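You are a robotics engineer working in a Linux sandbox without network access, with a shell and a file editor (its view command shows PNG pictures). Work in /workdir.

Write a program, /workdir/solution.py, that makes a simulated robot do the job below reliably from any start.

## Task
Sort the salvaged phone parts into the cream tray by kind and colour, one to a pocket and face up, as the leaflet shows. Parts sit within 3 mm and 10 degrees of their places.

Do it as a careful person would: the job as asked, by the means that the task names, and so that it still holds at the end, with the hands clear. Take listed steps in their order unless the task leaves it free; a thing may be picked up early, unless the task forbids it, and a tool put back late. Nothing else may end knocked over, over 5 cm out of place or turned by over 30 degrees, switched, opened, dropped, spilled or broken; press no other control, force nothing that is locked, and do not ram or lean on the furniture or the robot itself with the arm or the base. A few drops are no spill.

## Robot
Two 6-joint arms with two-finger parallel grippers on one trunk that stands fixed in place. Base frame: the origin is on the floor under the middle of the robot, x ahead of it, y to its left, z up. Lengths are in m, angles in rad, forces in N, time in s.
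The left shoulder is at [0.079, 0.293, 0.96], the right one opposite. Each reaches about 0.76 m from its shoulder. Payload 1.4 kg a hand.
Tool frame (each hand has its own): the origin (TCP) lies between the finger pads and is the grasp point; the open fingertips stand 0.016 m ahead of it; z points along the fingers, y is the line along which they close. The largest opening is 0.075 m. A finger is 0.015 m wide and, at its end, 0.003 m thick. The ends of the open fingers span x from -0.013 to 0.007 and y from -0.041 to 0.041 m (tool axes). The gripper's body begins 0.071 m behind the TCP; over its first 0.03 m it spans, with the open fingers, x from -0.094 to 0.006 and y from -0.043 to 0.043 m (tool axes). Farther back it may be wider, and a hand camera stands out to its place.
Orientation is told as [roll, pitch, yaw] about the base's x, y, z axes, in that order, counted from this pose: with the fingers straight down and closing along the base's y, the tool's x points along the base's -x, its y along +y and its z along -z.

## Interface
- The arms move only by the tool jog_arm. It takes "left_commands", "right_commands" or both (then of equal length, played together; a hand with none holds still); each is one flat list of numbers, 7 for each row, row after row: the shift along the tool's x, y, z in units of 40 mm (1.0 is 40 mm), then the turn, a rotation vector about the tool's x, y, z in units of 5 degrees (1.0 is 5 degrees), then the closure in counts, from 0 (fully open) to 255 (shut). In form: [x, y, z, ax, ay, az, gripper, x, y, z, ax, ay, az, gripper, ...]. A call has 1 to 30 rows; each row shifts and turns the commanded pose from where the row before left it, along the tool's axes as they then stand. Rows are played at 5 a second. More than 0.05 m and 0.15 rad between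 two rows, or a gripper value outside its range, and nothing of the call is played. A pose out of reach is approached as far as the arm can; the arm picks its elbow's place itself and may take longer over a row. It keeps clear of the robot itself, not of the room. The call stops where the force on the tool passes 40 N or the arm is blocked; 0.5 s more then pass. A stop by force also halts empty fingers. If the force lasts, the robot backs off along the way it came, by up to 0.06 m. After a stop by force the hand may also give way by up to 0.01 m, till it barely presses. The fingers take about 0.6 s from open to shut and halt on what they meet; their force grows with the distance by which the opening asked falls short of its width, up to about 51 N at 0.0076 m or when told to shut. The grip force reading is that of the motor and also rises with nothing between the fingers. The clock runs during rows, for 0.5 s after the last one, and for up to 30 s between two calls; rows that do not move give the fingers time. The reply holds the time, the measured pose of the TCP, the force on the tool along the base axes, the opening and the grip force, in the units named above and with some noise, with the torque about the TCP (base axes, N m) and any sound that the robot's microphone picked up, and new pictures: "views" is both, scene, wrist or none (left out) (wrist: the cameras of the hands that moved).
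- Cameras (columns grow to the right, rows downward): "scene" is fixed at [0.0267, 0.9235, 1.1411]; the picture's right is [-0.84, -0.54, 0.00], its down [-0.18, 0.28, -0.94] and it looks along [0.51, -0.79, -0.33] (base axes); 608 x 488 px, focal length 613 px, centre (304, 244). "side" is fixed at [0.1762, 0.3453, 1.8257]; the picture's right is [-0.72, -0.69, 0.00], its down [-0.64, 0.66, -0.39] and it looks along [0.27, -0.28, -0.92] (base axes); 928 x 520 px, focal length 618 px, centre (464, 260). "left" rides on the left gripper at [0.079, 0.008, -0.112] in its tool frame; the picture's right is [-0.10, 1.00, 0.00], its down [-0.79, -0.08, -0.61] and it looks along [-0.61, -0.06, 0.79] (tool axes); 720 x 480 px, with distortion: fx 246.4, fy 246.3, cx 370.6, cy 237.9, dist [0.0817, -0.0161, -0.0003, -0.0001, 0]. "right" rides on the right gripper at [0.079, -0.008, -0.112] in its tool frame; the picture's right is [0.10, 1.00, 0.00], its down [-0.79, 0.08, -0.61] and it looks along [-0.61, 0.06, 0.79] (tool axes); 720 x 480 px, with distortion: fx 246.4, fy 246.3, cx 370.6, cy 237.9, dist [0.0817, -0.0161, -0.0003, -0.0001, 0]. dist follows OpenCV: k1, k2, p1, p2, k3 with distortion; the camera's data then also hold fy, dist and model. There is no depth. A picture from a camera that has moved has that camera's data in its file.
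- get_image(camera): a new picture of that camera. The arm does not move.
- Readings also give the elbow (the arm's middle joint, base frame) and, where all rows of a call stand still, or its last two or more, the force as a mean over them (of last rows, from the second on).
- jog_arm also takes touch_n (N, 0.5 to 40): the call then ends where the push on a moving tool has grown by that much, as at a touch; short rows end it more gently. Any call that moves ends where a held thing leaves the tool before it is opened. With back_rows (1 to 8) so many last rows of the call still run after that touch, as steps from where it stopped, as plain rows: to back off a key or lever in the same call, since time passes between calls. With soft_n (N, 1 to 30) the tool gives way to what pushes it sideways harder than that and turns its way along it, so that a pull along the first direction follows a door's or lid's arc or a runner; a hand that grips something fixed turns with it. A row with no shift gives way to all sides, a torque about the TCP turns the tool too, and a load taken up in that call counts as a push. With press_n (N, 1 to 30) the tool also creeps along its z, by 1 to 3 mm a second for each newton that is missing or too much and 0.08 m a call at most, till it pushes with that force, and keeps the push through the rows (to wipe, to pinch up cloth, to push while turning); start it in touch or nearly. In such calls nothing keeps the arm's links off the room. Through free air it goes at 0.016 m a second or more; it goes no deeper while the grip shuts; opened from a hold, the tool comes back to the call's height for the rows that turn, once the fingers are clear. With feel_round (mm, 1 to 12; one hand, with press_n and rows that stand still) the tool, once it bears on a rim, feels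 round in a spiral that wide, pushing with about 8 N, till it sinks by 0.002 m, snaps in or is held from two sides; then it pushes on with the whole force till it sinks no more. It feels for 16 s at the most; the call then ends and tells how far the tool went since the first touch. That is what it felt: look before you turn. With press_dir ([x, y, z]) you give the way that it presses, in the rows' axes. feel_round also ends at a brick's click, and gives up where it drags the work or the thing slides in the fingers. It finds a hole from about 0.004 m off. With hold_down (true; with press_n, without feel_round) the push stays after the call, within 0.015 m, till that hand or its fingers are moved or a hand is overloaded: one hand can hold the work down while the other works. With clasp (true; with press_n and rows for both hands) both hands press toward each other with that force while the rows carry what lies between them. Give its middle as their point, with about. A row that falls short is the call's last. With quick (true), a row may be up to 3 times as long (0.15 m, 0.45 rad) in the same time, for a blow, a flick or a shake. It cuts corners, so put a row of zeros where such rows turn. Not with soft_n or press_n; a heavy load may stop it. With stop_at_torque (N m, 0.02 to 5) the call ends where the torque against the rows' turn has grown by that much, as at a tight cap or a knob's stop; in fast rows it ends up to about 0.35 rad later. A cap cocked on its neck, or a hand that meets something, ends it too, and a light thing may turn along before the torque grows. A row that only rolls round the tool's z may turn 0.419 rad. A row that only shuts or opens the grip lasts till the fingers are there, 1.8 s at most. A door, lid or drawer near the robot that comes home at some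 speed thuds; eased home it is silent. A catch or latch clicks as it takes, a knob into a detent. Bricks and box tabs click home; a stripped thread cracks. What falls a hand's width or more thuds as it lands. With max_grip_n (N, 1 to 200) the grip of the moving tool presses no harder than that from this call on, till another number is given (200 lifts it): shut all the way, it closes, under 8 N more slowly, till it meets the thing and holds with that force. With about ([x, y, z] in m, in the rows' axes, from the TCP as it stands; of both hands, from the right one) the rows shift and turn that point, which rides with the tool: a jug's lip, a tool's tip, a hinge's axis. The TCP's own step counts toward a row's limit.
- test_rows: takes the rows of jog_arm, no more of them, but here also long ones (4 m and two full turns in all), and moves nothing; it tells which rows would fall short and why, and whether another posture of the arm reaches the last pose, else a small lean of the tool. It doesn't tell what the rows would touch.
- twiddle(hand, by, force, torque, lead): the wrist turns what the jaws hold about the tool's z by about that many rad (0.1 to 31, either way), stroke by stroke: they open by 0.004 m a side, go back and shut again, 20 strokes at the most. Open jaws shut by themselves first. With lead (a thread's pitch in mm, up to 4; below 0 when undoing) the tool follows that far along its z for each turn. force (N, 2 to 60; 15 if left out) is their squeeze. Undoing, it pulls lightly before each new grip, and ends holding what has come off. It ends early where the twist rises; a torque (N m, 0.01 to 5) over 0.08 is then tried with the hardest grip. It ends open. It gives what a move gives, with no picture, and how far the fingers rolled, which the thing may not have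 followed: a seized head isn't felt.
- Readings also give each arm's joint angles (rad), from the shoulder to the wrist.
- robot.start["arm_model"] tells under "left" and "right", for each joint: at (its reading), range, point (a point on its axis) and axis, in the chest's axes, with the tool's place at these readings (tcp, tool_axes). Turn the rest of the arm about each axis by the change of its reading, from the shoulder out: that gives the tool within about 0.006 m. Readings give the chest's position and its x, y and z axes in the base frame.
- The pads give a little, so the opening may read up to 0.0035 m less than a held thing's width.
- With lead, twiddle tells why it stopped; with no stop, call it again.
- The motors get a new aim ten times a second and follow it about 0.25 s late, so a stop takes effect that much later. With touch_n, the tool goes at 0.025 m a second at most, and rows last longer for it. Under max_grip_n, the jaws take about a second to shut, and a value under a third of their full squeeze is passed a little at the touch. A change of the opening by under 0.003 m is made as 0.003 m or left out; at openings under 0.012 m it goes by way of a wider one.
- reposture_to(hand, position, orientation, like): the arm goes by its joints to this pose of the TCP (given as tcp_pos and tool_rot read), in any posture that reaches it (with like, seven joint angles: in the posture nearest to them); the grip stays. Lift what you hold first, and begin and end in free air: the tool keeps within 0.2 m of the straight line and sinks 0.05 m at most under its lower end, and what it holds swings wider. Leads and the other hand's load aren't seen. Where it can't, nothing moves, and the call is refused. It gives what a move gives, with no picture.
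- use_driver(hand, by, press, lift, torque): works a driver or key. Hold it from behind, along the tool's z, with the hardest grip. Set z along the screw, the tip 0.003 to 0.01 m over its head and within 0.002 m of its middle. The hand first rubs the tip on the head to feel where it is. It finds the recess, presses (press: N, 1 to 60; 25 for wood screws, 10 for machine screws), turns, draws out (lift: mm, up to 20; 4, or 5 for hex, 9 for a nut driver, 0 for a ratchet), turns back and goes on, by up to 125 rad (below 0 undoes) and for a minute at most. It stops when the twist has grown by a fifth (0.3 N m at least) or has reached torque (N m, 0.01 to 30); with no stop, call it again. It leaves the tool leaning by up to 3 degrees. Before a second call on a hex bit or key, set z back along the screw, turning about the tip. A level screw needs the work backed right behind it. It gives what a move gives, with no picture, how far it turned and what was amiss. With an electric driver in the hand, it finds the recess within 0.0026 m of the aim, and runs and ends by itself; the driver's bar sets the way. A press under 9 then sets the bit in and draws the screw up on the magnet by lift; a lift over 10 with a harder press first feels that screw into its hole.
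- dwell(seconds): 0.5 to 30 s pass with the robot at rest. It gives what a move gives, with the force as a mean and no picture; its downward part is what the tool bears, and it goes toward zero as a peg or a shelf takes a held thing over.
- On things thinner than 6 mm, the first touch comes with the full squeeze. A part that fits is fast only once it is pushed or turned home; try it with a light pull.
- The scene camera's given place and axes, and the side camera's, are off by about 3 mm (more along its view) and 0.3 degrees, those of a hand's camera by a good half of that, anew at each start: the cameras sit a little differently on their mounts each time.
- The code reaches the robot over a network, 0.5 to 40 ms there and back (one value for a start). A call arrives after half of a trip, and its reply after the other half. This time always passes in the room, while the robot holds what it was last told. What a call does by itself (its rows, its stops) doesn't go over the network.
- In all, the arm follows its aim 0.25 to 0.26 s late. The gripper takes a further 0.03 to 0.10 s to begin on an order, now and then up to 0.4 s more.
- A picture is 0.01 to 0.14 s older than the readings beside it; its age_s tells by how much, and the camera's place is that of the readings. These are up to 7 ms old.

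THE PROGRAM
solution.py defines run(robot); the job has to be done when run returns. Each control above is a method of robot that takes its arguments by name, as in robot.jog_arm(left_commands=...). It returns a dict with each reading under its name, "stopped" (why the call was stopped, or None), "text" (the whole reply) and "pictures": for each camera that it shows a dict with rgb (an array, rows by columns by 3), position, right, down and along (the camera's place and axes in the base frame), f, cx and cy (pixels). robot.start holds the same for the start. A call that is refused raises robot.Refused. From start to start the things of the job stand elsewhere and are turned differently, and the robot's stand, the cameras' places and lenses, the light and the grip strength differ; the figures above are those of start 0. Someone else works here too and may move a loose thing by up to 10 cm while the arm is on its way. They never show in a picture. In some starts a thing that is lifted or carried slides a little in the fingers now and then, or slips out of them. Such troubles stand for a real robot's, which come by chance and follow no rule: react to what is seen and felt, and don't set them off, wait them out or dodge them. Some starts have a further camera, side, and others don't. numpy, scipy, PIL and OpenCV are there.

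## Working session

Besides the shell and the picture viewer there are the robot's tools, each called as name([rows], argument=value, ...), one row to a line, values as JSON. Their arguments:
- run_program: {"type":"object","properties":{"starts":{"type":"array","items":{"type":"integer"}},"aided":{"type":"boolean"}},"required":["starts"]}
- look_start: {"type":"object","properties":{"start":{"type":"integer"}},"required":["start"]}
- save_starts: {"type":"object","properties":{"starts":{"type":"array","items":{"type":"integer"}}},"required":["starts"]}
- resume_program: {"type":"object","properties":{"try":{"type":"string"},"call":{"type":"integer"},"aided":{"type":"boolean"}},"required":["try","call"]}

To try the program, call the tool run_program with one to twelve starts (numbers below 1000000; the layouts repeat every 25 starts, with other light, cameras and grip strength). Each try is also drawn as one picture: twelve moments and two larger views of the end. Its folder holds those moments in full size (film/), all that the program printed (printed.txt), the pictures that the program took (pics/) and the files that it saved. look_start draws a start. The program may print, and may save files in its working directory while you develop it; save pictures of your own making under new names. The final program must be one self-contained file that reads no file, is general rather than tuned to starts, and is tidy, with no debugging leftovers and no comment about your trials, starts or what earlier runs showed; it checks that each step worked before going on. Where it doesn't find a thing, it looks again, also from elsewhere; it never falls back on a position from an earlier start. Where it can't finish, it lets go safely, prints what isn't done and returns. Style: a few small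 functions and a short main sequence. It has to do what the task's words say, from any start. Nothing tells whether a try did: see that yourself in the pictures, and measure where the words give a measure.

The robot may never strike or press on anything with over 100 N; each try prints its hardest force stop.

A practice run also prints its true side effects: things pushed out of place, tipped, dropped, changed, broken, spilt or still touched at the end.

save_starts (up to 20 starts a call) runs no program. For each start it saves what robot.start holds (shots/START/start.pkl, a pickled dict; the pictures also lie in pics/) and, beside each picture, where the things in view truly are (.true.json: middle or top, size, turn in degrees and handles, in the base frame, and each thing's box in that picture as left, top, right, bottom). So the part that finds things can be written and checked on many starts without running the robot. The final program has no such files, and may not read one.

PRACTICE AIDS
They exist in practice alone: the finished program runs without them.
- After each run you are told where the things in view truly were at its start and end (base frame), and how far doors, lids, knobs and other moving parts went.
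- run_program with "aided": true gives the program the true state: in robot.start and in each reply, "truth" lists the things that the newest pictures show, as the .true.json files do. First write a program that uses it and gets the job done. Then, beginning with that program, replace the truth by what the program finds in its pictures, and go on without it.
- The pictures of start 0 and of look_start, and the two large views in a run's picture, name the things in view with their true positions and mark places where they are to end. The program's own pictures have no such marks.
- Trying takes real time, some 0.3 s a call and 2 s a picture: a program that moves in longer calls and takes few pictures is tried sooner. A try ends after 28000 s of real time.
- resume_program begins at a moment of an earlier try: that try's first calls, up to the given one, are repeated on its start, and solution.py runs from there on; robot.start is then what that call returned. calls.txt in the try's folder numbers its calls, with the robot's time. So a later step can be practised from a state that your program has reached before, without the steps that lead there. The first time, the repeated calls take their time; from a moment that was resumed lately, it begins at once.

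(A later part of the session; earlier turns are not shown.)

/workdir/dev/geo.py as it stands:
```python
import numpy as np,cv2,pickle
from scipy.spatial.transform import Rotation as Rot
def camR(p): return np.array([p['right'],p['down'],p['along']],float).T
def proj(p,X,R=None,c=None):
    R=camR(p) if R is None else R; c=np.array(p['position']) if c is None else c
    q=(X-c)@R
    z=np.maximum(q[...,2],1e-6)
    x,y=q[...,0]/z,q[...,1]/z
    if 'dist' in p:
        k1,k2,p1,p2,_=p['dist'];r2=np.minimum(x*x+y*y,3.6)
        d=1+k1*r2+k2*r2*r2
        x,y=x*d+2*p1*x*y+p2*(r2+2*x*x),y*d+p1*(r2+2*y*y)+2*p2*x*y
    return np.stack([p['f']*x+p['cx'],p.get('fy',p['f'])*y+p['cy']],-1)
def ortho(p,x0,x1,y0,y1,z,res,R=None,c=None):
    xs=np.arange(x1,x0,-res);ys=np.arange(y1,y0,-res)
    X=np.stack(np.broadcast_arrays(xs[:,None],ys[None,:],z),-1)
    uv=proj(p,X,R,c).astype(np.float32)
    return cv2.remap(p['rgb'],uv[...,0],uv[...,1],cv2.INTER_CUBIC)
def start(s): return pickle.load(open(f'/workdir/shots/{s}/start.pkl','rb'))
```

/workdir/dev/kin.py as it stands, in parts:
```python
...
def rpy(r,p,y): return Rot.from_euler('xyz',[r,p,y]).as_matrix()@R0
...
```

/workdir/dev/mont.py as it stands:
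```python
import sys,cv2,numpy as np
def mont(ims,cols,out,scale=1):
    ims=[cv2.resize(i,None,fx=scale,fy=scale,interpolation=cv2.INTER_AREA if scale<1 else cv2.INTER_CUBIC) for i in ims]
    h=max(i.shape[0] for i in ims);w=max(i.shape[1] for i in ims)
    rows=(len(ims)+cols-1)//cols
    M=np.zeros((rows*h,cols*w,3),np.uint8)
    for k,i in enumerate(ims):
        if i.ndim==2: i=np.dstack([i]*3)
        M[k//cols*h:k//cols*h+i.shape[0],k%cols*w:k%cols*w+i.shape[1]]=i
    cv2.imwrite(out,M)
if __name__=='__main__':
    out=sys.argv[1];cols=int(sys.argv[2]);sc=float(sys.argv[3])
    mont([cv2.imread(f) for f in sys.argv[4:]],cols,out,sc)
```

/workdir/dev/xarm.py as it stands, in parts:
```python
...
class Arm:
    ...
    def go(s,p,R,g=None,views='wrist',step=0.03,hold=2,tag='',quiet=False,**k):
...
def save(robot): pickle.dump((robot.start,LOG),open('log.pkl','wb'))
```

run_program(starts=[12])

```text
start 12: the program ran to its end; ended at 116 s after 111 calls; force stops 0; side effects: none; picture: runs/005_start12/film.png
truly, at the start (base frame, m): charge port board middle [0.454, -0.273, 0.732], turned 77.0 degrees; charge port board middle [0.519, -0.275, 0.732], turned -108.0 degrees; charge port board middle [0.485, 0.446, 0.732], turned 99.0 degrees; charge port board middle [0.547, 0.444, 0.732], turned 99.0 degrees; charge port board middle [0.486, 0.354, 0.732], turned -86.0 degrees; charge port board middle [0.362, 0.45, 0.732], turned -98.0 degrees; dual sim holder middle [0.393, -0.179, 0.731], turned -93.0 degrees; dual sim holder middle [0.46, -0.181, 0.731], turned 90.0 degrees; dual sim holder middle [0.392, -0.273, 0.731], turned 86.0 degrees; dual sim holder middle [0.303, 0.452, 0.731], turned -113.0 degrees; dual sim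 holder middle [0.523, -0.182, 0.731], turned -102.0 degrees; dual sim holder middle [0.542, 0.352, 0.731], turned 73.0 degrees; camera bezel middle [0.275, -0.178, 0.731], turned -109.0 degrees; camera module middle [0.209, 0.06, 0.724], turned -116.0 degrees; camera bezel middle [0.268, -0.27, 0.731], turned -79.0 degrees; camera module middle [0.541, -0.146, 0.727], turned 117.0 degrees
truly, at the end (base frame, m): charge port board middle [0.454, -0.273, 0.732], turned 77.0 degrees; charge port board middle [0.519, -0.275, 0.732], turned -108.0 degrees; charge port board middle [0.485, 0.446, 0.732], turned 99.0 degrees; charge port board middle [0.547, 0.444, 0.732], turned 99.0 degrees; charge port board middle [0.486, 0.354, 0.732], turned -86.0 degrees; charge port board middle [0.362, 0.45, 0.732], turned -98.0 degrees; dual sim holder middle [0.393, -0.179, 0.731], turned -93.0 degrees; dual sim holder middle [0.46, -0.181, 0.731], turned 90.0 degrees; dual sim holder middle [0.392, -0.273, 0.731], turned 86.0 degrees; dual sim holder middle [0.303, 0.452, 0.731], turned -113.0 degrees; dual sim holder middle [0.523, -0.182, 0.731], turned -102.0 degrees; dual sim holder middle [0.542, 0.352, 0.731], turned 73.0 degrees; camera bezel middle [0.275, -0.178, 0.731], turned -109.0 degrees; camera module middle [0.209, 0.06, 0.724], turned -116.0 degrees; camera bezel middle [0.268, -0.27, 0.731], turned -79.0 degrees; camera module middle [0.541, -0.146, 0.727], turned 117.0 degrees
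.7  3.7] dq [  3.5  -3.2  -0.7 -12.9   8.6  -7.3]  [1.7, -0.4, 0.9] 0.075 79.3
leaf l [0.63 0.08 0.86] err [ -3.4  -1.  -11.4] dq [ 1.  14.4  8.2 -3.6 -9.8  4.4]  [2.0, -1.9, -1.0] 0.075 80.9
leaf l [0.67 0.08 0.93] err [ -2.1  -1.9 -12.1] dq [  1.3  12.1  14.2 -10.   -9.5   6.4]  [-0.9, 0.6, -1.2] 0.075 82.4
leaf l [0.6  0.12 0.8 ] err [ 3.9  0.5 10.2] dq [ -2.  -18.    1.4  -6.7   1.1 -13.7]  [-0.1, 0.1, 1.9] 0.075 84.5
leaf l [0.63 0.12 0.86] err [-0.4 -0.6 -9.7] dq [-1.5 21.3 -8.6  3.4 -8.4  4.8]  [4.9, -2.7, -1.4] 0.075 86.1
leaf l [0.67 0.12 0.93] err [ -4.   -4.2 -17.7] dq [ 6.4 21.4 12.1 -3.5 -4.9 12.2]  [0.6, -0.9, -2.4] 0.075 87.6
leaf l [0.6  0.16 0.8 ] err [ 6.6 -3.1 11.7] dq [  5.2 -11.  -15.2  -3.    9.   -8.4]  [-0.3, 0.1, 1.1] 0.075 89.7
leaf l [0.63 0.16 0.86] err [-4.4 -1.7 -8.6] dq [  1.4   7.3  11.1   0.2 -11.5   5. ]  [2.2, -0.4, -0.1] 0.075 91.3
leaf l [0.67 0.16 0.93] err [ -5.9  -0.6 -18.5] dq [  0.3  12.7  28.6  -7.5 -10.9   5.5]  [0.3, -1.1, -1.8] 0.075 92.8
leaf l [0.6 0.2 0.8] err [ 1.2 -0.2  6. ] dq [  2.  -14.9   9.3 -10.    4.9  -7.4]  [-3.9, 0.8, 1.5] 0.075 94.9
leaf l [0.63 0.2  0.86] err [ -2.8  -0.5 -12.4] dq [ -1.   19.4   6.7  -7.  -10.2  -0.7]  [4.4, -0.3, -1.3] 0.075 96.5
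leaf l [0.67 0.2  0.93] err [ -2.6  -3.3 -13.8] dq [  4.2  16.6  13.5 -10.2  -5.    7.7]  [-0.4, -0.3, -1.3] 0.075 98.0
leaf l [0.6  0.24 0.8 ] err [ 3.4  0.2 10.3] dq [ -0.2 -20.4   4.   -7.4   3.8   3.1]  [-3.8, 0.2, 1.4] 0.075 100.3
leaf l [0.63 0.24 0.86] err [ -4.9   0.2 -10.4] dq [-1.9 13.   1.1 17.5 -8.   4.5]  [2.5, -0.9, -1.5] 0.075 101.8
leaf l [0.67 0.24 0.93] err [ -1.2  -1.  -14.7] dq [ -1.4  22.4   6.4  -7.3 -10.5   5.2]  [-1.1, -0.3, -1.5] 0.075 103.3
leaf l [0.6  0.28 0.8 ] err [5.6 1.3 7.9] dq [ -0.8 -10.1  -1.9 -15.8   7.    1.6]  [-0.6, -0.6, 1.4] 0.075 105.5
leaf l [0.63 0.28 0.86] err [-0.6  1.3 -6.4] dq [ -2.8  15.3 -10.3  12.   -1.5   1.3]  [4.0, -1.0, -1.2] 0.075 107.0
leaf l [0.67 0.28 0.93] err [ -3.9   0.5 -17.8] dq [-1.2 19.3 19.5 -9.8 -0.9  5.1]  [2.9, -0.3, -2.1] 0.075 108.5
leaf l [0.6  0.32 0.8 ] err [2.9 1.7 7.7] dq [ -1.5 -17.6  11.9 -20.5   5.2   1.9]  [-0.7, -0.8, 1.1] 0.075 110.7
leaf l [0.63 0.32 0.86] err [ -4.1   1.7 -11. ] dq [-0.9 17.1 -2.5 16.2  7.1 -4.2]  [2.6, 0.2, -1.9] 0.075 112.2
leaf l [0.67 0.32 0.93] err [ -1.2   2.  -15.2] dq [-0.9 24.3  3.9 -4.4  7.1 -6.5]  [-0.7, 0.1, -3.0] 0.075 113.7
 l [0.45 0.2  0.9 ] err [ 1.4  3.2 -0.8] dq [ -8.8   2.6  -0.4  -3.1  -3.7 -12.3]  [4.9, -0.4, -0.2] 0.075 116.5
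```

```bash
cd /workdir; head -86 runs/005_start12/printed.txt | cut -c1-150 | sed 's/  */ /g'; cat > dev/t3.py <<'E'
import pickle,cv2
from mont import mont
st,LOG=pickle.load(open('/workdir/runs/005_start12/log.pkl','rb'))
L=[l for l in LOG if l['tag']=='leaf']
mont([L[i]['o']['pictures']['left']['rgb'][::-1,::-1,::-1] for i in [0,1,2,12,13,14]],3,'m1.png',0.9)
E
cd dev; python3 t3.py
```

```text
 r [ 0.3 -0.4 0.95] err [-3.1 1.2 -2.1] dq [ 1.6 -1.5 12.1 -0.2 3.6 6.7] [-2.8, 1.2, -1.3] 0.075 2.8
 l [0.48 0.15 0.85] err [-4.9 -1.7 4.4] dq [ 4. -14.3 3.3 19.4 -6.4 11.3] [-3.8, 0.9, -0.2] 0.075 5.3
 l [0.48 0.15 0.8 ] err [ 2.6 -2.5 6.8] dq [ 0.4 -9.7 -11.9 10.9 -5.9 6.6] [-0.7, -0.3, 1.2] 0.075 6.6
 l [0.48 0.15 0.8 ] err [ 2.6 -2.4 6.7] dq [ 0.2 -9.6 -11.6 10.5 -6. 6.4] [0.5, -0.3, 1.9] 0.075 7.7
 l [0.48 0.15 0.8 ] err [ 2.5 -2.3 6.5] dq [ -0.2 -8.3 -13.3 12.8 -6.8 6.2] [-0.1, -0.5, 1.8] 0.075 10.4
id0 l [0.4815 0.15 0.8 ] err [ 0.7 -2.2 5.3] dq [ 1.4 -10. -5.4 9.3 -5. 8.1] [-0.1, 0.0, 1.3] 0.075 11.2
id0 l [0.483 0.15 0.8 ] err [-1.3 -2.1 4.3] dq [ 2.7 -13.9 5.8 3.2 -4.6 10.4] [-4.2, 1.0, 0.6] 0.075 11.9
id0 l [0.4845 0.15 0.8 ] err [-1.6 -2.2 3.3] dq [ 3.6 -10.9 4.7 4. -3.1 11.6] [-5.8, 1.9, 0.7] 0.075 12.6
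id0 l [0.486 0.15 0.8 ] err [-1.5 -2.9 3.3] dq [ 4.4 -12.7 8.5 -1.8 -4.7 11.8] [-4.8, 1.5, 0.9] 0.075 13.3
id0 l [0.4875 0.15 0.8 ] err [-1.2 -3.6 3.7] dq [ 5.9 -13. 7.6 -2.4 -3.5 13. ] [-5.4, 1.3, 0.3] 0.075 14.0
id0 l [0.489 0.15 0.8 ] err [-0.5 -3.5 3.1] dq [ 5.1 -9.8 4.7 -2.8 -3.8 12.3] [-3.4, 0.9, 0.8] 0.075 14.8
id0 l [0.4905 0.15 0.8 ] err [-1.1 -3. 3.3] dq [ 4.8 -14.1 11.9 -7.5 -3.2 11.7] [-5.0, 1.6, 0.3] 0.075 15.5
id0 l [0.492 0.15 0.8 ] err [-0.1 -1.8 3.9] dq [ 1.4 -13.4 8.1 -4.6 -4. 9.5] [-5.6, 1.5, 0.8] 0.075 16.2
id0 l [0.4905 0.15 0.8 ] err [ 1.4 -1.8 4. ] dq [ 0.6 -10.1 2.1 -3.9 -3.3 9.5] [-1.7, 1.1, 0.9] 0.075 16.9
id0 l [0.489 0.15 0.8 ] err [ 2.6 -2.2 3.9] dq [ 0.4 -5.6 -5.4 -1.1 -4. 7.4] [1.3, -1.1, 0.5] 0.075 17.6
id0 l [0.4875 0.15 0.8 ] err [ 1.3 -1.5 2. ] dq [ 0.2 -0.6 -7.3 4.5 -3.6 6.4] [2.3, -1.1, 0.1] 0.075 18.4
id0 l [0.486 0.15 0.8 ] err [ 1.3 -2. 1.1] dq [ 1.5 4.1 -12.4 8.2 -2.9 6.1] [2.5, -1.8, 0.3] 0.075 19.1
id0 l [0.4845 0.15 0.8 ] err [ 1. -0.9 -0.4] dq [ -0.6 8.6 -14.4 11. -3.4 4.8] [2.3, -1.0, -0.3] 0.075 19.8
id0 l [0.483 0.15 0.8 ] err [ 0. -0.1 -2.6] dq [ -1.8 12.3 -11.8 9.7 -4.5 4.2] [3.3, -0.8, -0.3] 0.075 20.5
id0 l [0.4815 0.15 0.8 ] err [-1.2 0.1 -4.7] dq [ -1.5 16.9 -11.4 10.8 -5.1 3.3] [4.0, -1.5, -1.2] 0.075 21.2
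id0 l [0.48 0.15 0.8 ] err [-1. 0.2 -5.4] dq [ -1.3 19.9 -13.7 11.7 -3.8 2.7] [8.4, -3.1, -2.1] 0.075 21.9
id0 l [0.4785 0.15 0.8 ] err [-0.7 0.8 -6.7] dq [ -3.4 25.4 -18. 14. -5.8 1.1] [4.5, -1.2, -1.3] 0.075 22.7
id0 l [0.477 0.15 0.8 ] err [-1.4 0.8 -6.8] dq [ -2.9 25. -17. 15.5 -6. 0. ] [5.6, -1.5, -1.5] 0.075 23.4
id0 l [0.4755 0.15 0.8 ] err [-1.8 1.7 -7.4] dq [ -4.5 23.8 -12.1 11.6 -6.5 -1.6] [5.1, -0.7, -0.7] 0.075 24.1
id0 l [0.474 0.15 0.8 ] err [-1.6 1.4 -7.2] dq [ -4.1 24.3 -13.8 12.6 -7. -3.1] [4.7, -0.5, -1.2] 0.075 24.8
id0 l [0.4725 0.15 0.8 ] err [-1.9 1.6 -6.4] dq [ -4.3 21.6 -12.5 14. -7.1 -3.3] [4.0, -1.9, -0.9] 0.075 25.5
id0 l [0.471 0.15 0.8 ] err [-2.1 1.7 -6.4] dq [-4.1 19.5 -8.4 9.9 -6.7 -4.3] [4.3, -0.6, 0.1] 0.075 26.2
id0 l [0.4695 0.15 0.8 ] err [-2.8 0.5 -6.4] dq [-1. 19.5 -8.4 11.3 -6.2 -1.2] [4.6, -1.0, -1.7] 0.075 27.0
id0 l [0.468 0.15 0.8 ] err [-2.6 0.6 -6.3] dq [-1. 19.4 -8.4 10.7 -5.2 -2.1] [7.3, -3.4, -1.7] 0.075 27.7
id0 l [0.474 0.15 0.8 ] err [-5.1 0.6 -4.3] dq [ 0.7 2. 13.8 -1.7 -5.4 0.5] [-1.9, 1.4, 0.8] 0.075 28.4
id0 l [0.48 0.15 0.8 ] err [-2. -3. 2.4] dq [ 5.9 -13.5 14. -8.3 -3.6 7.4] [-7.7, 4.3, 0.5] 0.075 29.2
id1 l [0.48 0.1515 0.8 ] err [-0.8 -2.7 2.9] dq [ 4.6 -12.3 10.1 -7.3 -2.7 7.8] [-2.9, 1.0, -0.1] 0.075 29.9
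id1 l [0.48 0.153 0.8 ] err [-0.6 -3.3 2.7] dq [ 5.8 -10.5 7.8 -6.5 -1.7 10.9] [-4.0, 0.5, 1.0] 0.075 30.7
id1 l [0.48 0.1545 0.8 ] err [-0.3 -3.9 2.7] dq [ 6.9 -8.8 4.8 -4.8 -0.6 13.9] [-3.1, 0.7, 0.3] 0.075 31.4
id1 l [0.48 0.156 0.8 ] err [ 0.5 -3. 2.7] dq [ 5.1 -6.9 1.4 -2.8 0.6 12.2] [-1.5, 0.4, 0.2] 0.075 32.1
id1 l [0.48 0.1575 0.8 ] err [ 0.8 -3.1 2.7] dq [ 5.8 -5.4 -1.4 -0.8 2.7 13. ] [-0.9, -0.8, 0.0] 0.075 32.8
id1 l [0.48 0.159 0.8 ] err [ 1.3 -2.9 2.7] dq [ 5. -4.1 -3.7 0.1 2.4 12.2] [0.1, -0.7, 1.2] 0.075 33.5
id1 l [0.48 0.1605 0.8 ] err [ 0.3 -3.2 2. ] dq [ 6.5 -2.4 -4.2 3.3 2.8 12.3] [3.6, -2.5, 0.6] 0.075 34.3
id1 l [0.48 0.162 0.8 ] err [ 0.1 -2.7 1.2] dq [ 5.8 -1.2 -2.9 2. 3.2 11.8] [2.2, -1.2, 1.1] 0.075 35.0
id1 l [0.48 0.1605 0.8 ] err [ 0. -1.5 1.1] dq [ 3.7 -0.8 -3.6 4.6 3.8 10.1] [0.2, 0.3, 0.1] 0.075 35.7
id1 l [0.48 0.159 0.8 ] err [-0.4 -0.8 1.3] dq [ 2.4 -3.3 -0.1 3.2 2.7 6.9] [-2.0, 0.5, -0.3] 0.075 36.4
id1 l [0.48 0.1575 0.8 ] err [-0.3 -0.5 1.2] dq [ 1.9 -4.5 2.9 -0.6 2.9 5.3] [-1.5, 0.8, -0.2] 0.075 37.1
id1 l [0.48 0.156 0.8 ] err [-0.4 0.7 1.2] dq [-0.7 -6.2 5.9 -2.2 2. 2.8] [-2.6, 0.9, 0.3] 0.075 37.9
id1 l [0.48 0.1545 0.8 ] err [-0.8 1.9 1.2] dq [-3.3 -7.6 8.1 -1.6 -0.1 -1.4] [-2.9, 1.9, 0.6] 0.075 38.6
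id1 l [0.48 0.153 0.8 ] err [-1.2 2.4 1.1] dq [-4.2 -9.4 11.6 -3.7 -1. -4.1] [-3.7, 2.2, 0.1] 0.075 39.3
id1 l [0.48 0.1515 0.8 ] err [-0.1 1.5 2.6] dq [ -3.4 -10.3 7.2 -1.9 -2.4 -5.7] [-3.7, 1.4, 1.4] 0.075 40.0
id1 l [0.48 0.15 0.8 ] err [0.9 1.8 3.4] dq [ -5.3 -10.9 5.1 -2. -4.2 -7.8] [-3.5, 2.0, 0.3] 0.075 40.7
id1 l [0.48 0.1485 0.8 ] err [0. 1.4 3.5] dq [ -4. -13.7 9.4 -3.6 -4.1 -4.7] [-4.2, 3.0, 0.3] 0.075 41.5
id1 l [0.48 0.147 0.8 ] err [-0.2 1.9 3.7] dq [ -5.7 -15.8 12.4 -5.3 -6.5 -6.4] [-4.3, 2.1, 0.0] 0.075 42.2
id1 l [0.48 0.1455 0.8 ] err [0.9 1.3 4.3] dq [ -4.9 -14.2 7.2 -3.5 -5.5 -5.9] [-4.3, 2.1, -0.1] 0.075 42.9
id1 l [0.48 0.144 0.8 ] err [0.2 0.4 4.3] dq [ -3.1 -15.8 10.1 -5.3 -6.8 -4.3] [-4.1, 3.2, 0.7] 0.075 43.6
id1 l [0.48 0.1425 0.8 ] err [0.2 1.1 3.6] dq [ -4.9 -14. 9.9 -5.2 -8. -5.8] [-5.5, 3.1, 0.7] 0.075 44.3
id1 l [0.48 0.141 0.8 ] err [0.3 0.4 3.4] dq [ -3.5 -12.5 8.1 -4.8 -7.5 -4.4] [-7.2, 3.7, 0.1] 0.075 45.0
id1 l [0.48 0.1395 0.8 ] err [0.3 0.7 4.3] dq [ -4.2 -14.6 7.8 -2.7 -8.4 -7. ] [-6.8, 3.6, 1.1] 0.075 45.8
id1 l [0.48 0.138 0.8 ] err [0.5 1.5 4.1] dq [ -6. -14.7 8.9 -4. -9. -8.8] [-4.1, 2.5, 0.9] 0.075 46.5
id1 l [0.48 0.144 0.8 ] err [ 1.2 -2.9 4.1] dq [ 2.9 -6.6 -5.5 3.9 -4.8 3.6] [-1.2, -0.1, 0.9] 0.075 47.2
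id1 l [0.48 0.15 0.8 ] err [ 0.9 -4.1 2.8] dq [ 6.8 0.1 -12.5 10.1 -0.2 10.8] [1.5, -0.7, 0.8] 0.075 47.9
id2 l [0.48 0.15 0.8015] err [ 0.9 -4. 1.3] dq [ 6.7 2.9 -10.6 5.7 0.4 12.6] [1.0, -0.4, 0.8] 0.075 48.6
id2 l [0.48 0.15 0.803] err [ 1. -4. 0.] dq [ 6.6 5.6 -9.5 1.8 0.4 12.5] [0.7, -1.0, 0.1] 0.075 49.4
id2 l [0.48 0.15 0.8045] err [ 0.5 -4. -1.5] dq [ 6.4 7.2 -5.5 -3.3 -1.6 10.5] [2.6, -0.6, -1.4] 0.075 50.1
id2 l [0.48 0.15 0.806] err [-0.7 -3.3 -3.1] dq [ 6.3 9.7 -3.7 -1.9 -0.5 11.1] [1.3, -1.1, -0.4] 0.075 50.8
id2 l [0.48 0.15 0.8075] err [-1.1 -3.1 -4.7] dq [ 6.2 12.8 -2.2 -4.2 -0.3 11.3] [2.4, -1.4, -0.8] 0.075 51.5
id2 l [0.48 0.15 0.809] err [-0.9 -2. -6.2] dq [ 3.7 14.7 1.2 -9.9 -1.1 8.9] [3.1, -1.0, -1.8] 0.075 52.2
id2 l [0.48 0.15 0.8105] err [-1.7 -1.6 -7.5] dq [ 3.5 18.1 0.2 -6.8 -0.6 10.3] [-1.4, 0.6, -1.3] 0.075 53.0
id2 l [0.48 0.15 0.812] err [-3.1 -1.1 -8.7] dq [ 3.7 18.4 4.3 -6.8 -0.4 10.1] [1.6, -1.2, -1.6] 0.075 53.7
id2 l [0.48 0.15 0.8105] err [-3.1 -0.9 -7.3] dq [ 3.2 15.7 2.7 -2.6 -0.5 9.6] [2.0, -1.7, -2.0] 0.075 54.4
id2 l [0.48 0.15 0.809] err [-3.1 -1.1 -5.8] dq [ 3.7 13.3 0.2 2.4 -0.4 10.1] [1.9, -0.6, -1.5] 0.075 55.1
id2 l [0.48 0.15 0.8075] err [-3.1 -1.2 -4.4] dq [ 3.9 10.9 -2. 6.9 -0.3 10.3] [3.1, -1.5, -0.9] 0.075 55.8
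id2 l [0.48 0.15 0.806] err [-2.4 -1.2 -2.6] dq [ 3. 7.2 -3. 8.1 -1.4 9. ] [2.9, -1.2, 0.1] 0.075 56.5
id2 l [0.48 0.15 0.8045] err [-2.2 -1.3 -1.1] dq [ 3.1 5.3 -6.3 13.4 -1.4 9.1] [0.8, -1.9, 0.0] 0.075 57.3
id2 l [0.48 0.15 0.803] err [-1.8 -1.6 -0.1] dq [ 3.7 3.6 -7.7 14.6 -0.6 9.4] [0.7, -1.3, 0.7] 0.075 58.0
id2 l [0.48 0.15 0.8015] err [-0.8 -1.8 1.9] dq [ 3.2 0.1 -9.8 15.9 -0.6 10.4] [0.5, -0.8, 0.9] 0.075 58.7
id2 l [0.48 0.15 0.8 ] err [ 0.4 -2.1 3.2] dq [ 3.3 -1.9 -11.3 14.3 0.2 9.8] [0.5, -1.1, 1.2] 0.075 59.4
id2 l [0.48 0.15 0.7985] err [ 1.3 -1.6 3.9] dq [ 1.5 -5. -8.1 8.8 0. 9.3] [1.7, -1.7, 1.3] 0.075 60.1
id2 l [0.48 0.15 0.797] err [ 1.3 -2.1 5.4] dq [ 2.5 -7.3 -10.9 13.8 -0.3 8.4] [-1.2, 0.0, 1.9] 0.075 60.9
id2 l [0.48 0.15 0.7955] err [ 2.6 -2.2 6.5] dq [ 1.7 -9.1 -11.7 11.2 -0.1 8.9] [-0.2, -0.3, 1.6] 0.075 61.6
id2 l [0.48 0.15 0.794] err [ 1.8 -2.1 6.5] dq [ 1.7 -13.7 -3.2 4.7 -1.3 8.6] [0.5, -1.6, 2.4] 0.075 62.3
id2 l [0.48 0.15 0.7925] err [ 1.6 -1.7 6.9] dq [ 1.5 -13.8 -5.3 9.4 -0.2 8.6] [-1.1, -0.4, 1.8] 0.075 63.0
id2 l [0.48 0.15 0.791] err [ 2.4 -2. 7.3] dq [ 1.5 -11.8 -10.7 12.8 -0.2 8.6] [0.6, 0.1, 1.8] 0.075 63.7
id2 l [0.48 0.15 0.7895] err [ 2.3 -2.2 6.8] dq [ 1.8 -10.3 -11.2 12.9 -0.4 9.1] [0.4, 0.6, 2.4] 0.075 64.5
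id2 l [0.48 0.15 0.788] err [ 2.5 -2.3 7.9] dq [ 2.1 -13.2 -10.8 13.4 0.1 8.2] [-0.5, -1.3, 2.3] 0.075 65.2
id2 l [0.48 0.15 0.794] err [ 1.8 -2. 2.1] dq [ 2.2 -1.1 -6.6 1.6 1. 9.8] [-0.6, -0.9, 0.3] 0.075 65.9
id2 l [0.48 0.15 0.8 ] err [-1.8 -0.4 -4.3] dq [ 1.4 8.8 2.6 -2.8 0. 9. ] [-0.4, -0.4, -0.7] 0.075 66.6
leaf l [0.6 0. 0.8] err [0. 2.1 5.2] dq [ -6.1 -29.6 40.9 -23.6 -14.7 -10.4] [-11.7, 8.4, 0.7] 0.075 68.9
leaf l [0.63 0. 0.86] err [ -2.5 3.2 -12.3] dq [ -5.2 13.1 8.1 4.4 -12. 2.8] [5.8, -3.3, -0.7] 0.075 70.5
leaf l [0.67 0. 0.93] err [ 1.6 -2.9 6.6] dq [ -0.6 10.6 -41.3 19. -13.4 -0.6] [-1.6, -0.6, 0.5] 0.075 72.0
```

View /workdir/dev/m1.png

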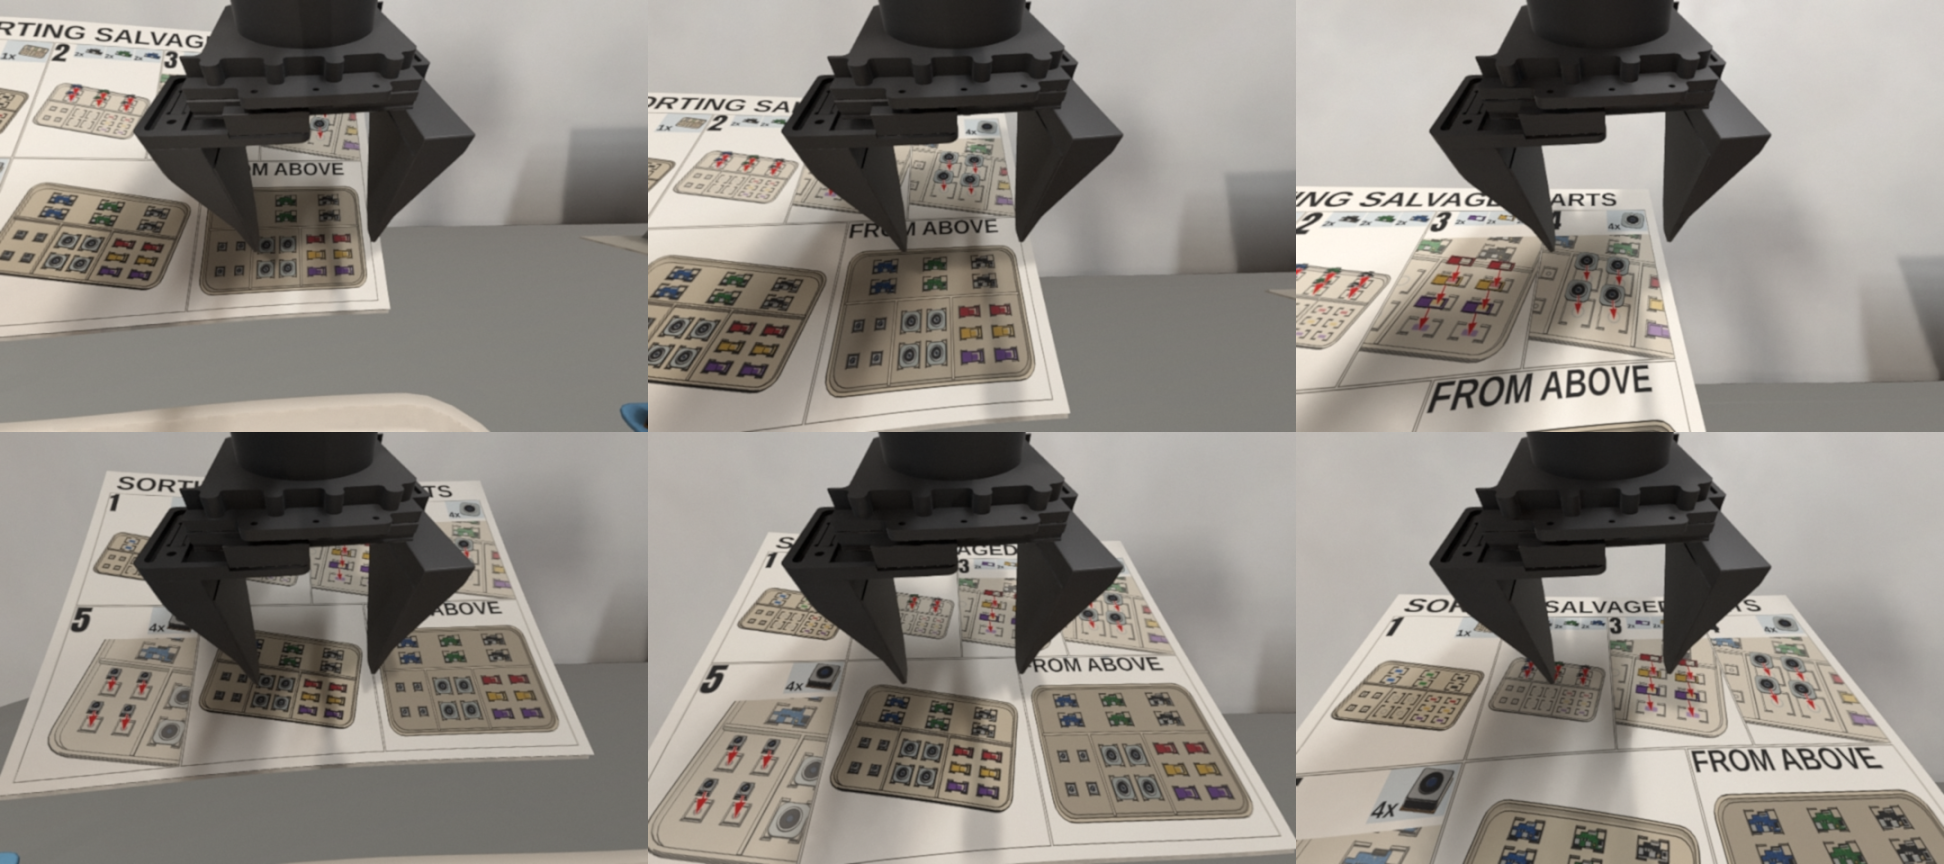

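```bash
cd /workdir/dev; cat > t4.py <<'E'
import pickle,cv2,numpy as np
from geo import *
st,LOG=pickle.load(open('/workdir/runs/005_start12/log.pkl','rb'))
L=[l['o']['pictures']['left'] for l in LOG if l['tag']=='leaf']
med=np.median([p['rgb'].mean(2) for p in L],0);mx=np.max([p['rgb'].mean(2) for p in L],0)
free=cv2.erode((mx>110).astype(np.uint8),np.ones((9,9),np.uint8))
# leaflet plane approx
o=np.array([0.615,0.37,0.722]);ex=np.array([0.02,-1,0]);ex/=np.linalg.norm(ex);a=np.radians(52);ey=np.array([np.cos(a),0.02*np.cos(a),np.sin(a)])
res=0.0002
u=np.arange(-0.03,0.47,res);v=np.arange(0.32,-0.02,-res)
def view(p,H=np.eye(3),sub=1):
    U,V=np.meshgrid(np.arange(len(u))[::sub],np.arange(len(v))[::sub]);w=np.stack([U,V,np.ones_like(U)],-1)@H.T;U=w[...,0]/w[...,2];V=w[...,1]/w[...,2]
    X=o+(u[0]+U*res)[...,None]*ex+(v[0]-V*res)[...,None]*ey
    uv=proj(p,X).astype(np.float32)
    gx=np.linalg.norm(np.gradient(uv,axis=1),axis=2);gy=np.linalg.norm(np.gradient(uv,axis=0),axis=2)
    return cv2.remap(p['rgb'],uv[...,0],uv[...,1],cv2.INTER_LANCZOS4),cv2.remap(free,uv[...,0],uv[...,1],cv2.INTER_NEAREST),gx*gy
sift=cv2.SIFT_create(6000,contrastThreshold=0.02)
def feat(p):
    im,m,_=view(p,sub=3);k,d=sift.detectAndCompute(cv2.cvtColor(im,cv2.COLOR_RGB2GRAY),m);return np.array([x.pt for x in k])*3,d
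F=[feat(p) for p in L];ref=13;Hs={ref:np.eye(3)}
P,D=F[ref]
for i in sorted(range(len(L)),key=lambda i:abs(i-ref)):
    if i==ref: continue
    m=[a for a,b in cv2.BFMatcher().knnMatch(F[i][1],D,2) if a.distance<0.85*b.distance]
    H,inl=cv2.findHomography(P[[a.trainIdx for a in m]],F[i][0][[a.queryIdx for a in m]],cv2.RANSAC,4)
    print(i,inl.sum(),end=';')
    if inl.sum()>30:
        Hs[i]=H;P=np.vstack([P,cv2.perspectiveTransform(F[i][0][None].astype(np.float32),np.linalg.inv(H))[0]]) if i in(4,5,14,20,23) else P; D=np.vstack([D,F[i][1]]) if i in (4,5,14,20,23) else D
A=0;W=0
for i,H in Hs.items():
    im,m,g=view(L[i],H);w=(m*g.astype(np.float32)**5*1e4)[...,None];A=A+im*w;W=W+w
A=(A/(W+1e-12)).astype(np.float32)
A=A+1.2*(A-cv2.GaussianBlur(A,(0,0),3))
A=np.clip(A*1.25,0,255).astype(np.uint8)[...,::-1]
cv2.imwrite('leaf.png',A);cv2.imwrite('m1.png',cv2.resize(A,None,fx=0.75,fy=0.75,interpolation=cv2.INTER_AREA))
E
python3 t4.py
```

```text
12 469;14 298;11 551;15 366;10 624;16 644;9 378;17 574;8 282;18 431;7 464;19 526;6 332;20 435;5 248;21 364;4 314;22 458;3 310;23 509;2 298;24 351;1 387;25 383;0 282;26 408;
```

View /workdir/dev/m1.png

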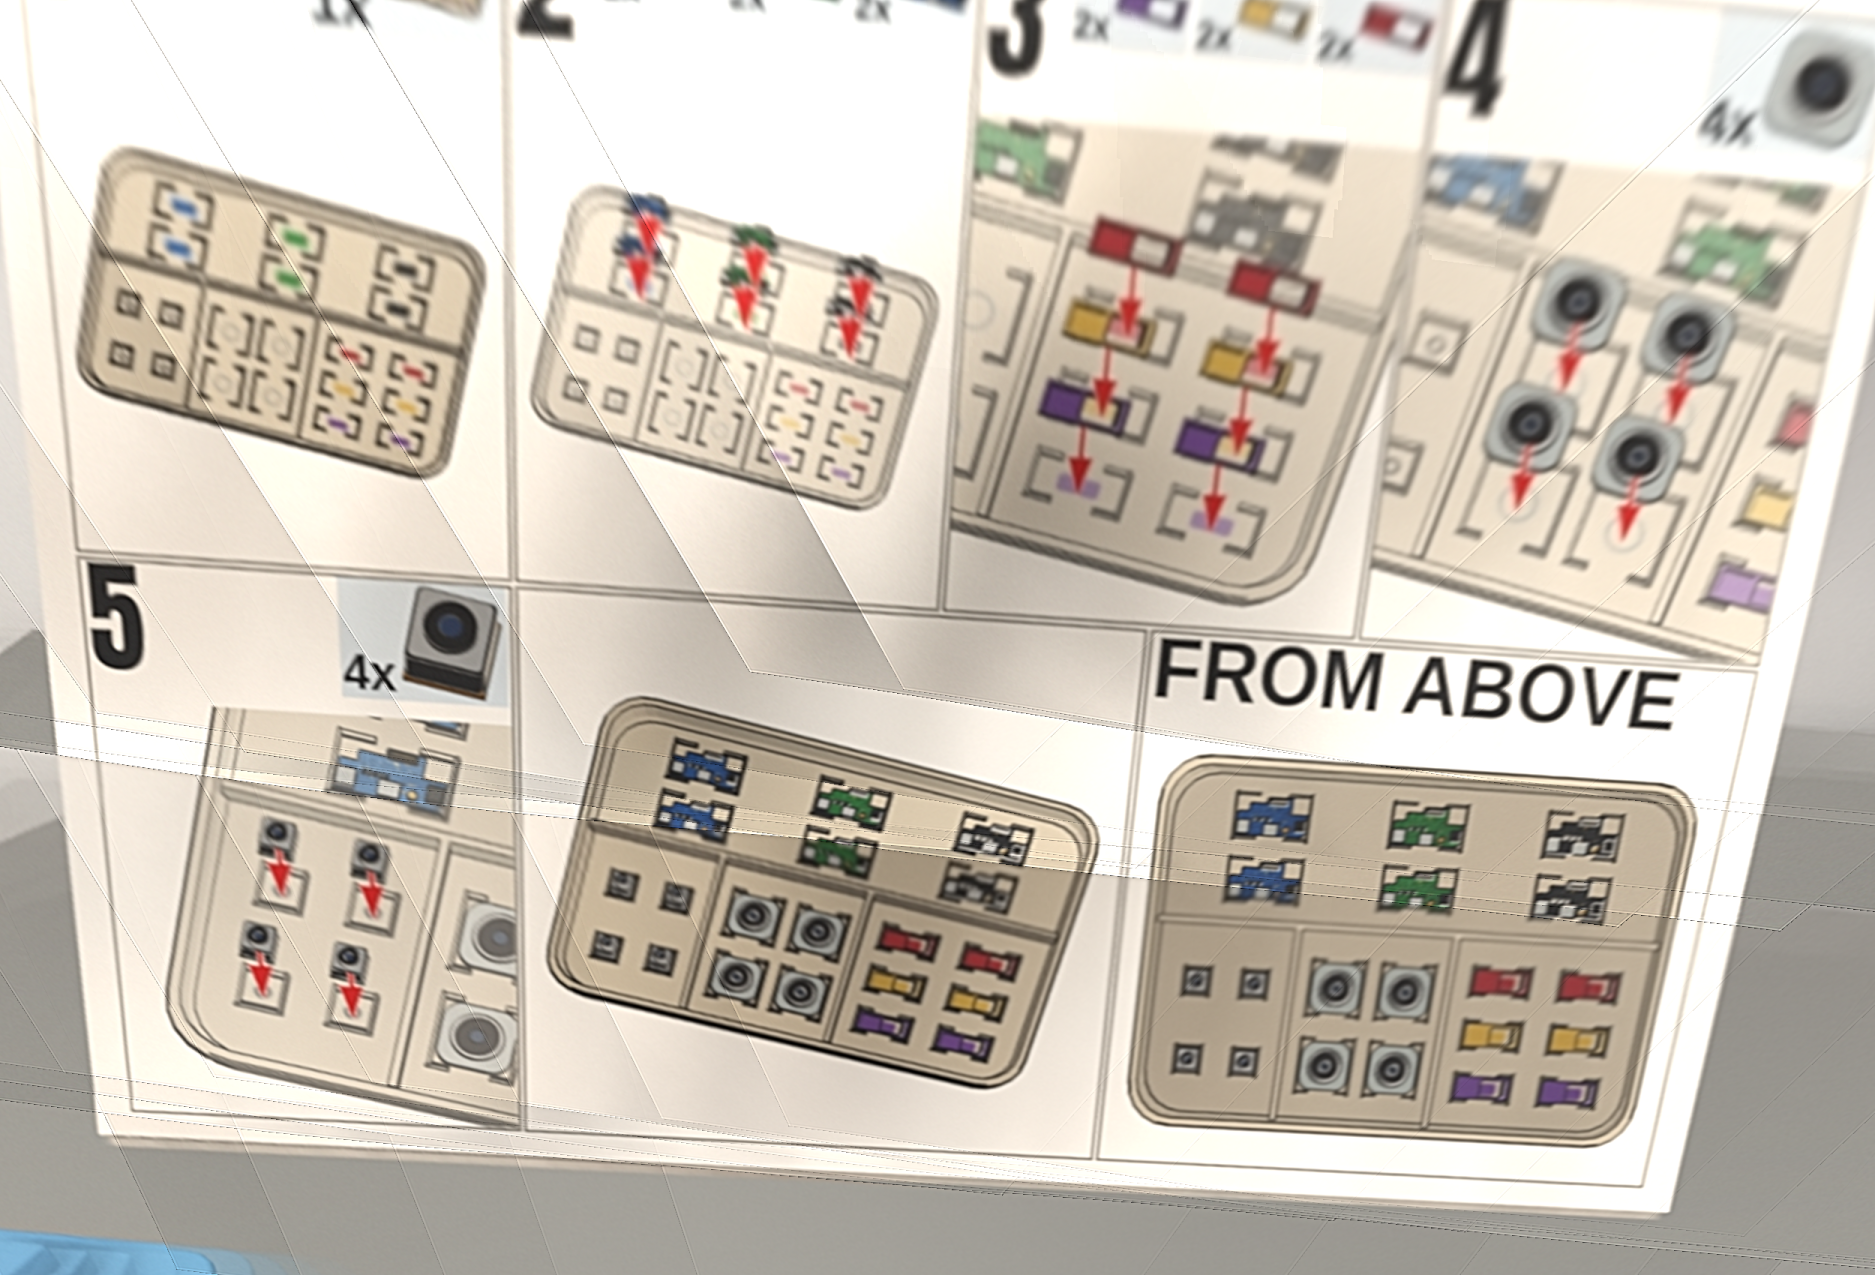

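```bash
cd /workdir; cat > solution.py <<'E'
import sys; sys.path.insert(0,'/workdir/dev')
from xarm import *
def run(robot):
    L=Arm(robot,'left');Rr=Arm(robot,'right')
    k=dict(quiet=True)
    Rr.go([0.3,-0.45,0.95],rpy(0,0,0),views='none',**k)
    L.go([0.42,0.36,0.86],rpy(0,0,0),tag='lmat',**k)
    for x in [0.36,0.42,0.48,0.54]:
        L.go([x,0.36,0.79],rpy(0,0,0),tag='lmat',**k)
    for x in [0.62,0.58,0.54,0.50,0.46,0.42,0.38]:
        for y in [0.32,0.41]:
            L.go([x,y,0.775],rpy(0,-0.45,0),tag='lmat',**k)
    L.go([0.42,0.41,0.80],rpy(0,0,0),tag='lmat',**k)
    for yaw in [-0.8,-1.5,0,0.8,1.5]:
        L.go([0.45,0.44,0.78],rpy(0,-0.3,yaw),tag='lmat',**k)
    L.go([0.42,0.30,0.82],rpy(0,0,0),tag='lmat',**k)
    for x in [0.42,0.48,0.54,0.60]:
        for y in [0.15,0.06,-0.02]:
            L.go([x,y,0.785],rpy(0,-0.4-(x-0.42)*1.5-(0.15-y),0),tag='tray',**k)
    for x,y,yaw in [(0.45,0.1,0),(0.45,0.1,-0.8),(0.45,0.1,-1.5),(0.5,0.12,-1.5),(0.5,0.12,0),(0.5,0.12,0.8),(0.5,0.12,1.4),(0.43,0.14,0)]:
        L.go([x,y,0.79],rpy(0,0,yaw),tag='tray',**k)
    L.go([0.40,0.12,0.80],rpy(0,-0.3,0),tag='tray',**k)
    for g in [0,50,100,130,160,190,220,255,0]:
        L.go(L.p,L.R,g=g,hold=6,tag='grip')
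    L.go([0.36,0.4,0.9],rpy(0,0,0),views='none',**k)
    Rr.go([0.42,-0.29,0.86],rpy(0,0,0),tag='rmat',**k)
    for x in [0.36,0.42,0.48,0.54]:
        Rr.go([x,-0.29,0.79],rpy(0,0,0),tag='rmat',**k)
    for x in [0.62,0.56,0.50,0.44,0.38]:
        for y in [-0.24,-0.33]:
            Rr.go([x,y,0.775],rpy(0,-0.45,0),tag='rmat',**k)
    Rr.go([0.42,-0.2,0.82],rpy(0,0,0),tag='rmat',**k)
    for x in [0.42,0.50,0.56]:
        for y in [-0.06,0.04]:
            Rr.go([x,y,0.785],rpy(0,-0.4-(x-0.42)*1.5-(0.06+y),0),tag='tray',**k)
    Rr.go([0.40,-0.04,0.80],rpy(0,-0.3,0),tag='tray',**k)
    for g in [0,50,100,130,160,190,220,255,0]:
        Rr.go(Rr.p,Rr.R,g=g,hold=6,tag='grip')
    # the left camera looks at the right fingers
    Rr.go([0.42,-0.04,0.85],rpy(0,0,0),views='none')
    L.go([0.36,0.16,0.88],rpy(0,0,-0.7),tag='fing',**k)
    for p,o in [([0.40,0.10,0.85],(0,0,-1.3)),([0.40,0.10,0.82],(0,-0.4,-1.3)),([0.42,0.08,0.81],(0,-0.5,-1.5))]:
        L.go(p,rpy(*o),tag='fing',**k)
    save(robot)
E
```

```text
(no output)
```

run_program(starts=[2])

```text
start 2: the program ran to its end; ended at 184 s after 95 calls; force stops 0; side effects: none; picture: runs/006_start2/film.png
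truly, at the start (base frame, m): charge port board middle [0.53, -0.329, 0.732], turned 84.0 degrees; charge port board middle [0.595, -0.323, 0.732], turned -101.0 degrees; charge port board middle [0.532, 0.406, 0.732], turned 99.0 degrees; charge port board middle [0.595, 0.404, 0.732], turned 100.0 degrees; charge port board middle [0.534, 0.314, 0.732], turned -85.0 degrees; charge port board middle [0.409, 0.408, 0.732], turned -97.0 degrees; dual sim holder middle [0.459, -0.243, 0.731], turned -87.0 degrees; dual sim holder middle [0.526, -0.237, 0.731], turned 96.0 degrees; dual sim holder middle [0.469, -0.336, 0.731], turned 93.0 degrees; dual sim holder middle [0.351, 0.409, 0.731], turned -112.0 degrees; dual sim holder middle [0.588, -0.231, 0.731], turned -95.0 degrees; dual sim holder middle [0.59, 0.312, 0.731], turned 74.0 degrees; camera bezel middle [0.342, -0.254, 0.731], turned -103.0 degrees; camera module middle [0.458, 0.478, 0.724], turned 172.0 degrees; camera bezel middle [0.345, -0.346, 0.731], turned -73.0 degrees; camera module middle [0.388, -0.396, 0.726], turned 177.0 degrees
truly, at the end (base frame, m): charge port board middle [0.53, -0.329, 0.732], turned 84.0 degrees; charge port board middle [0.595, -0.323, 0.732], turned -101.0 degrees; charge port board middle [0.532, 0.406, 0.732], turned 99.0 degrees; charge port board middle [0.595, 0.404, 0.732], turned 100.0 degrees; charge port board middle [0.534, 0.314, 0.732], turned -85.0 degrees; charge port board middle [0.409, 0.408, 0.732], turned -97.0 degrees; dual sim holder middle [0.459, -0.243, 0.731], turned -87.0 degrees; dual sim holder middle [0.526, -0.237, 0.731], turned 96.0 degrees; dual sim holder middle [0.469, -0.336, 0.731], turned 93.0 degrees; dual sim holder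 middle [0.351, 0.409, 0.731], turned -112.0 degrees; dual sim holder middle [0.588, -0.231, 0.731], turned -95.0 degrees; dual sim holder middle [0.59, 0.312, 0.731], turned 74.0 degrees; camera bezel middle [0.342, -0.254, 0.731], turned -103.0 degrees; camera module middle [0.458, 0.478, 0.724], turned 172.0 degrees; camera bezel middle [0.345, -0.346, 0.731], turned -73.0 degrees; camera module middle [0.388, -0.396, 0.726], turned 177.0 degrees
grip l [0.4  0.12 0.8 ] err [-0.5 -0.1 -5.5] dq [-2.2 19.3 -6.7 -1.  -8.2 -5.3]  [2.8, -1.8, -1.6] 0.0751 94.6
grip l [0.4  0.12 0.8 ] err [-0.5 -0.1 -5.5] dq [-2.2 19.4 -6.9 -0.5 -7.5 -2.4]  [2.7, -0.7, -1.4] 0.06 96.7
grip l [0.4  0.12 0.8 ] err [-0.4  0.2 -5.4] dq [-1.  19.1 -6.8 -0.2 -3.  -2.2]  [2.8, -0.4, -1.3] 0.0461 98.8
grip l [0.4  0.12 0.8 ] err [-0.5  0.2 -5.4] dq [-0.9 18.8 -6.4 -0.4 -2.9 -2.1]  [2.7, -0.9, -1.7] 0.0371 101.0
grip l [0.4  0.12 0.8 ] err [-0.6  0.1 -5.4] dq [-0.6 18.7 -6.2 -0.4 -2.9 -1.7]  [3.9, -0.9, -0.7] 0.0281 103.1
grip l [0.4  0.12 0.8 ] err [-0.7  0.1 -5.4] dq [-0.4 18.5 -5.7 -0.6 -2.8 -1.6]  [2.7, -0.6, -0.3] 0.0191 105.2
grip l [0.4  0.12 0.8 ] err [-0.8  0.1 -5.3] dq [-0.3 18.  -5.4 -0.4 -2.8 -1.5]  [3.2, -0.7, -0.5] 0.0099 107.4
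grip l [0.4  0.12 0.8 ] err [-0.9 -0.2 -5.4] dq [-0.2 17.9 -4.7 -1.2 -3.3  3.4]  [2.6, -1.0, 0.5] 0.0 109.5
grip l [0.4  0.12 0.8 ] err [-0.9 -0.1 -5.3] dq [-0.4 17.5 -4.6 -1.  -3.3  3.1]  [3.4, -0.2, -1.2] 0.0748 111.8
grip r [ 0.4  -0.04  0.8 ] err [ 1.6  0.6 -4.7] dq [  1.8  14.6  -3.9 -11.5   5.6  -9.9]  [2.3, 2.3, 0.1] 0.0751 157.5
grip r [ 0.4  -0.04  0.8 ] err [ 0.6  0.5 -4.9] dq [  1.8  15.1  -4.4  -7.8   2.2 -11.1]  [2.0, 2.2, -2.2] 0.06 159.4
grip r [ 0.4  -0.04  0.8 ] err [ 0.4  0.2 -5. ] dq [  1.5  14.1  -2.2  -9.1   2.1 -11.4]  [3.3, 3.2, -1.8] 0.0461 161.5
grip r [ 0.4  -0.04  0.8 ] err [ 0.3  0.3 -5. ] dq [  1.9  14.1  -2.1  -9.1   2.2 -11.1]  [2.5, 1.7, -1.2] 0.0371 163.6
grip r [ 0.4  -0.04  0.8 ] err [ 0.3  0.2 -4.9] dq [  1.7  13.6  -1.9  -8.9   2.1 -11.2]  [0.9, 2.0, -0.7] 0.0281 165.8
grip r [ 0.4  -0.04  0.8 ] err [ 0.3  0.2 -4.8] dq [  1.7  13.5  -2.   -8.6   2.1 -11.2]  [2.2, 1.9, -1.0] 0.0191 167.7
grip r [ 0.4  -0.04  0.8 ] err [ 0.3  0.1 -4.8] dq [ 1.3 14.  -3.  -7.   1.9 -9.5]  [1.5, 1.7, -1.7] 0.0099 169.8
grip r [ 0.4  -0.04  0.8 ] err [ 0.3  0.1 -4.7] dq [ 1.3 13.8 -3.1 -6.7  1.9 -9.5]  [1.8, 2.4, -1.5] 0.0 172.0
grip r [ 0.4  -0.04  0.8 ] err [ 0.3  0.  -4.7] dq [ 1.1 13.6 -2.8 -6.9  1.9 -9.7]  [2.1, 2.5, -0.8] 0.0751 174.7
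 r [ 0.42 -0.04  0.85] err [-1.3  0.3  3.4] dq [  4.5 -19.5  20.1  -9.6   8.2   8.5]  [-4.2, -1.9, -0.4] 0.0751 176.2
```

```bash
cd /workdir/dev; cat > t5.py <<'E'
import pickle,cv2
from mont import mont
st,LOG=pickle.load(open('/workdir/runs/006_start2/log.pkl','rb'))
im=lambda l:l['o']['pictures'][l['h']]['rgb'][::-1,::-1,::-1]
print([(i,l['tag']) for i,l in enumerate(LOG) if l['tag']!=LOG[i-1]['tag']])
L=[l for l in LOG if l['tag']=='fing'];G=[l for l in LOG if l['tag']=='grip']
mont([im(l) for l in L[1:]]+[im(G[i]) for i in (3,5,7)],3,'m1.png',0.9)
M=[l for l in LOG if l['tag']=='lmat'];T=[l for l in LOG if l['tag']=='tray']
mont([im(l) for l in (M[6],M[7],M[12],T[0])],2,'m2.png',1.3)
E
python3 t5.py
```

```text
[(0, ''), (1, 'lmat'), (27, 'tray'), (48, 'grip'), (57, ''), (58, 'rmat'), (74, 'tray'), (81, 'grip'), (90, ''), (91, 'fing')]
```

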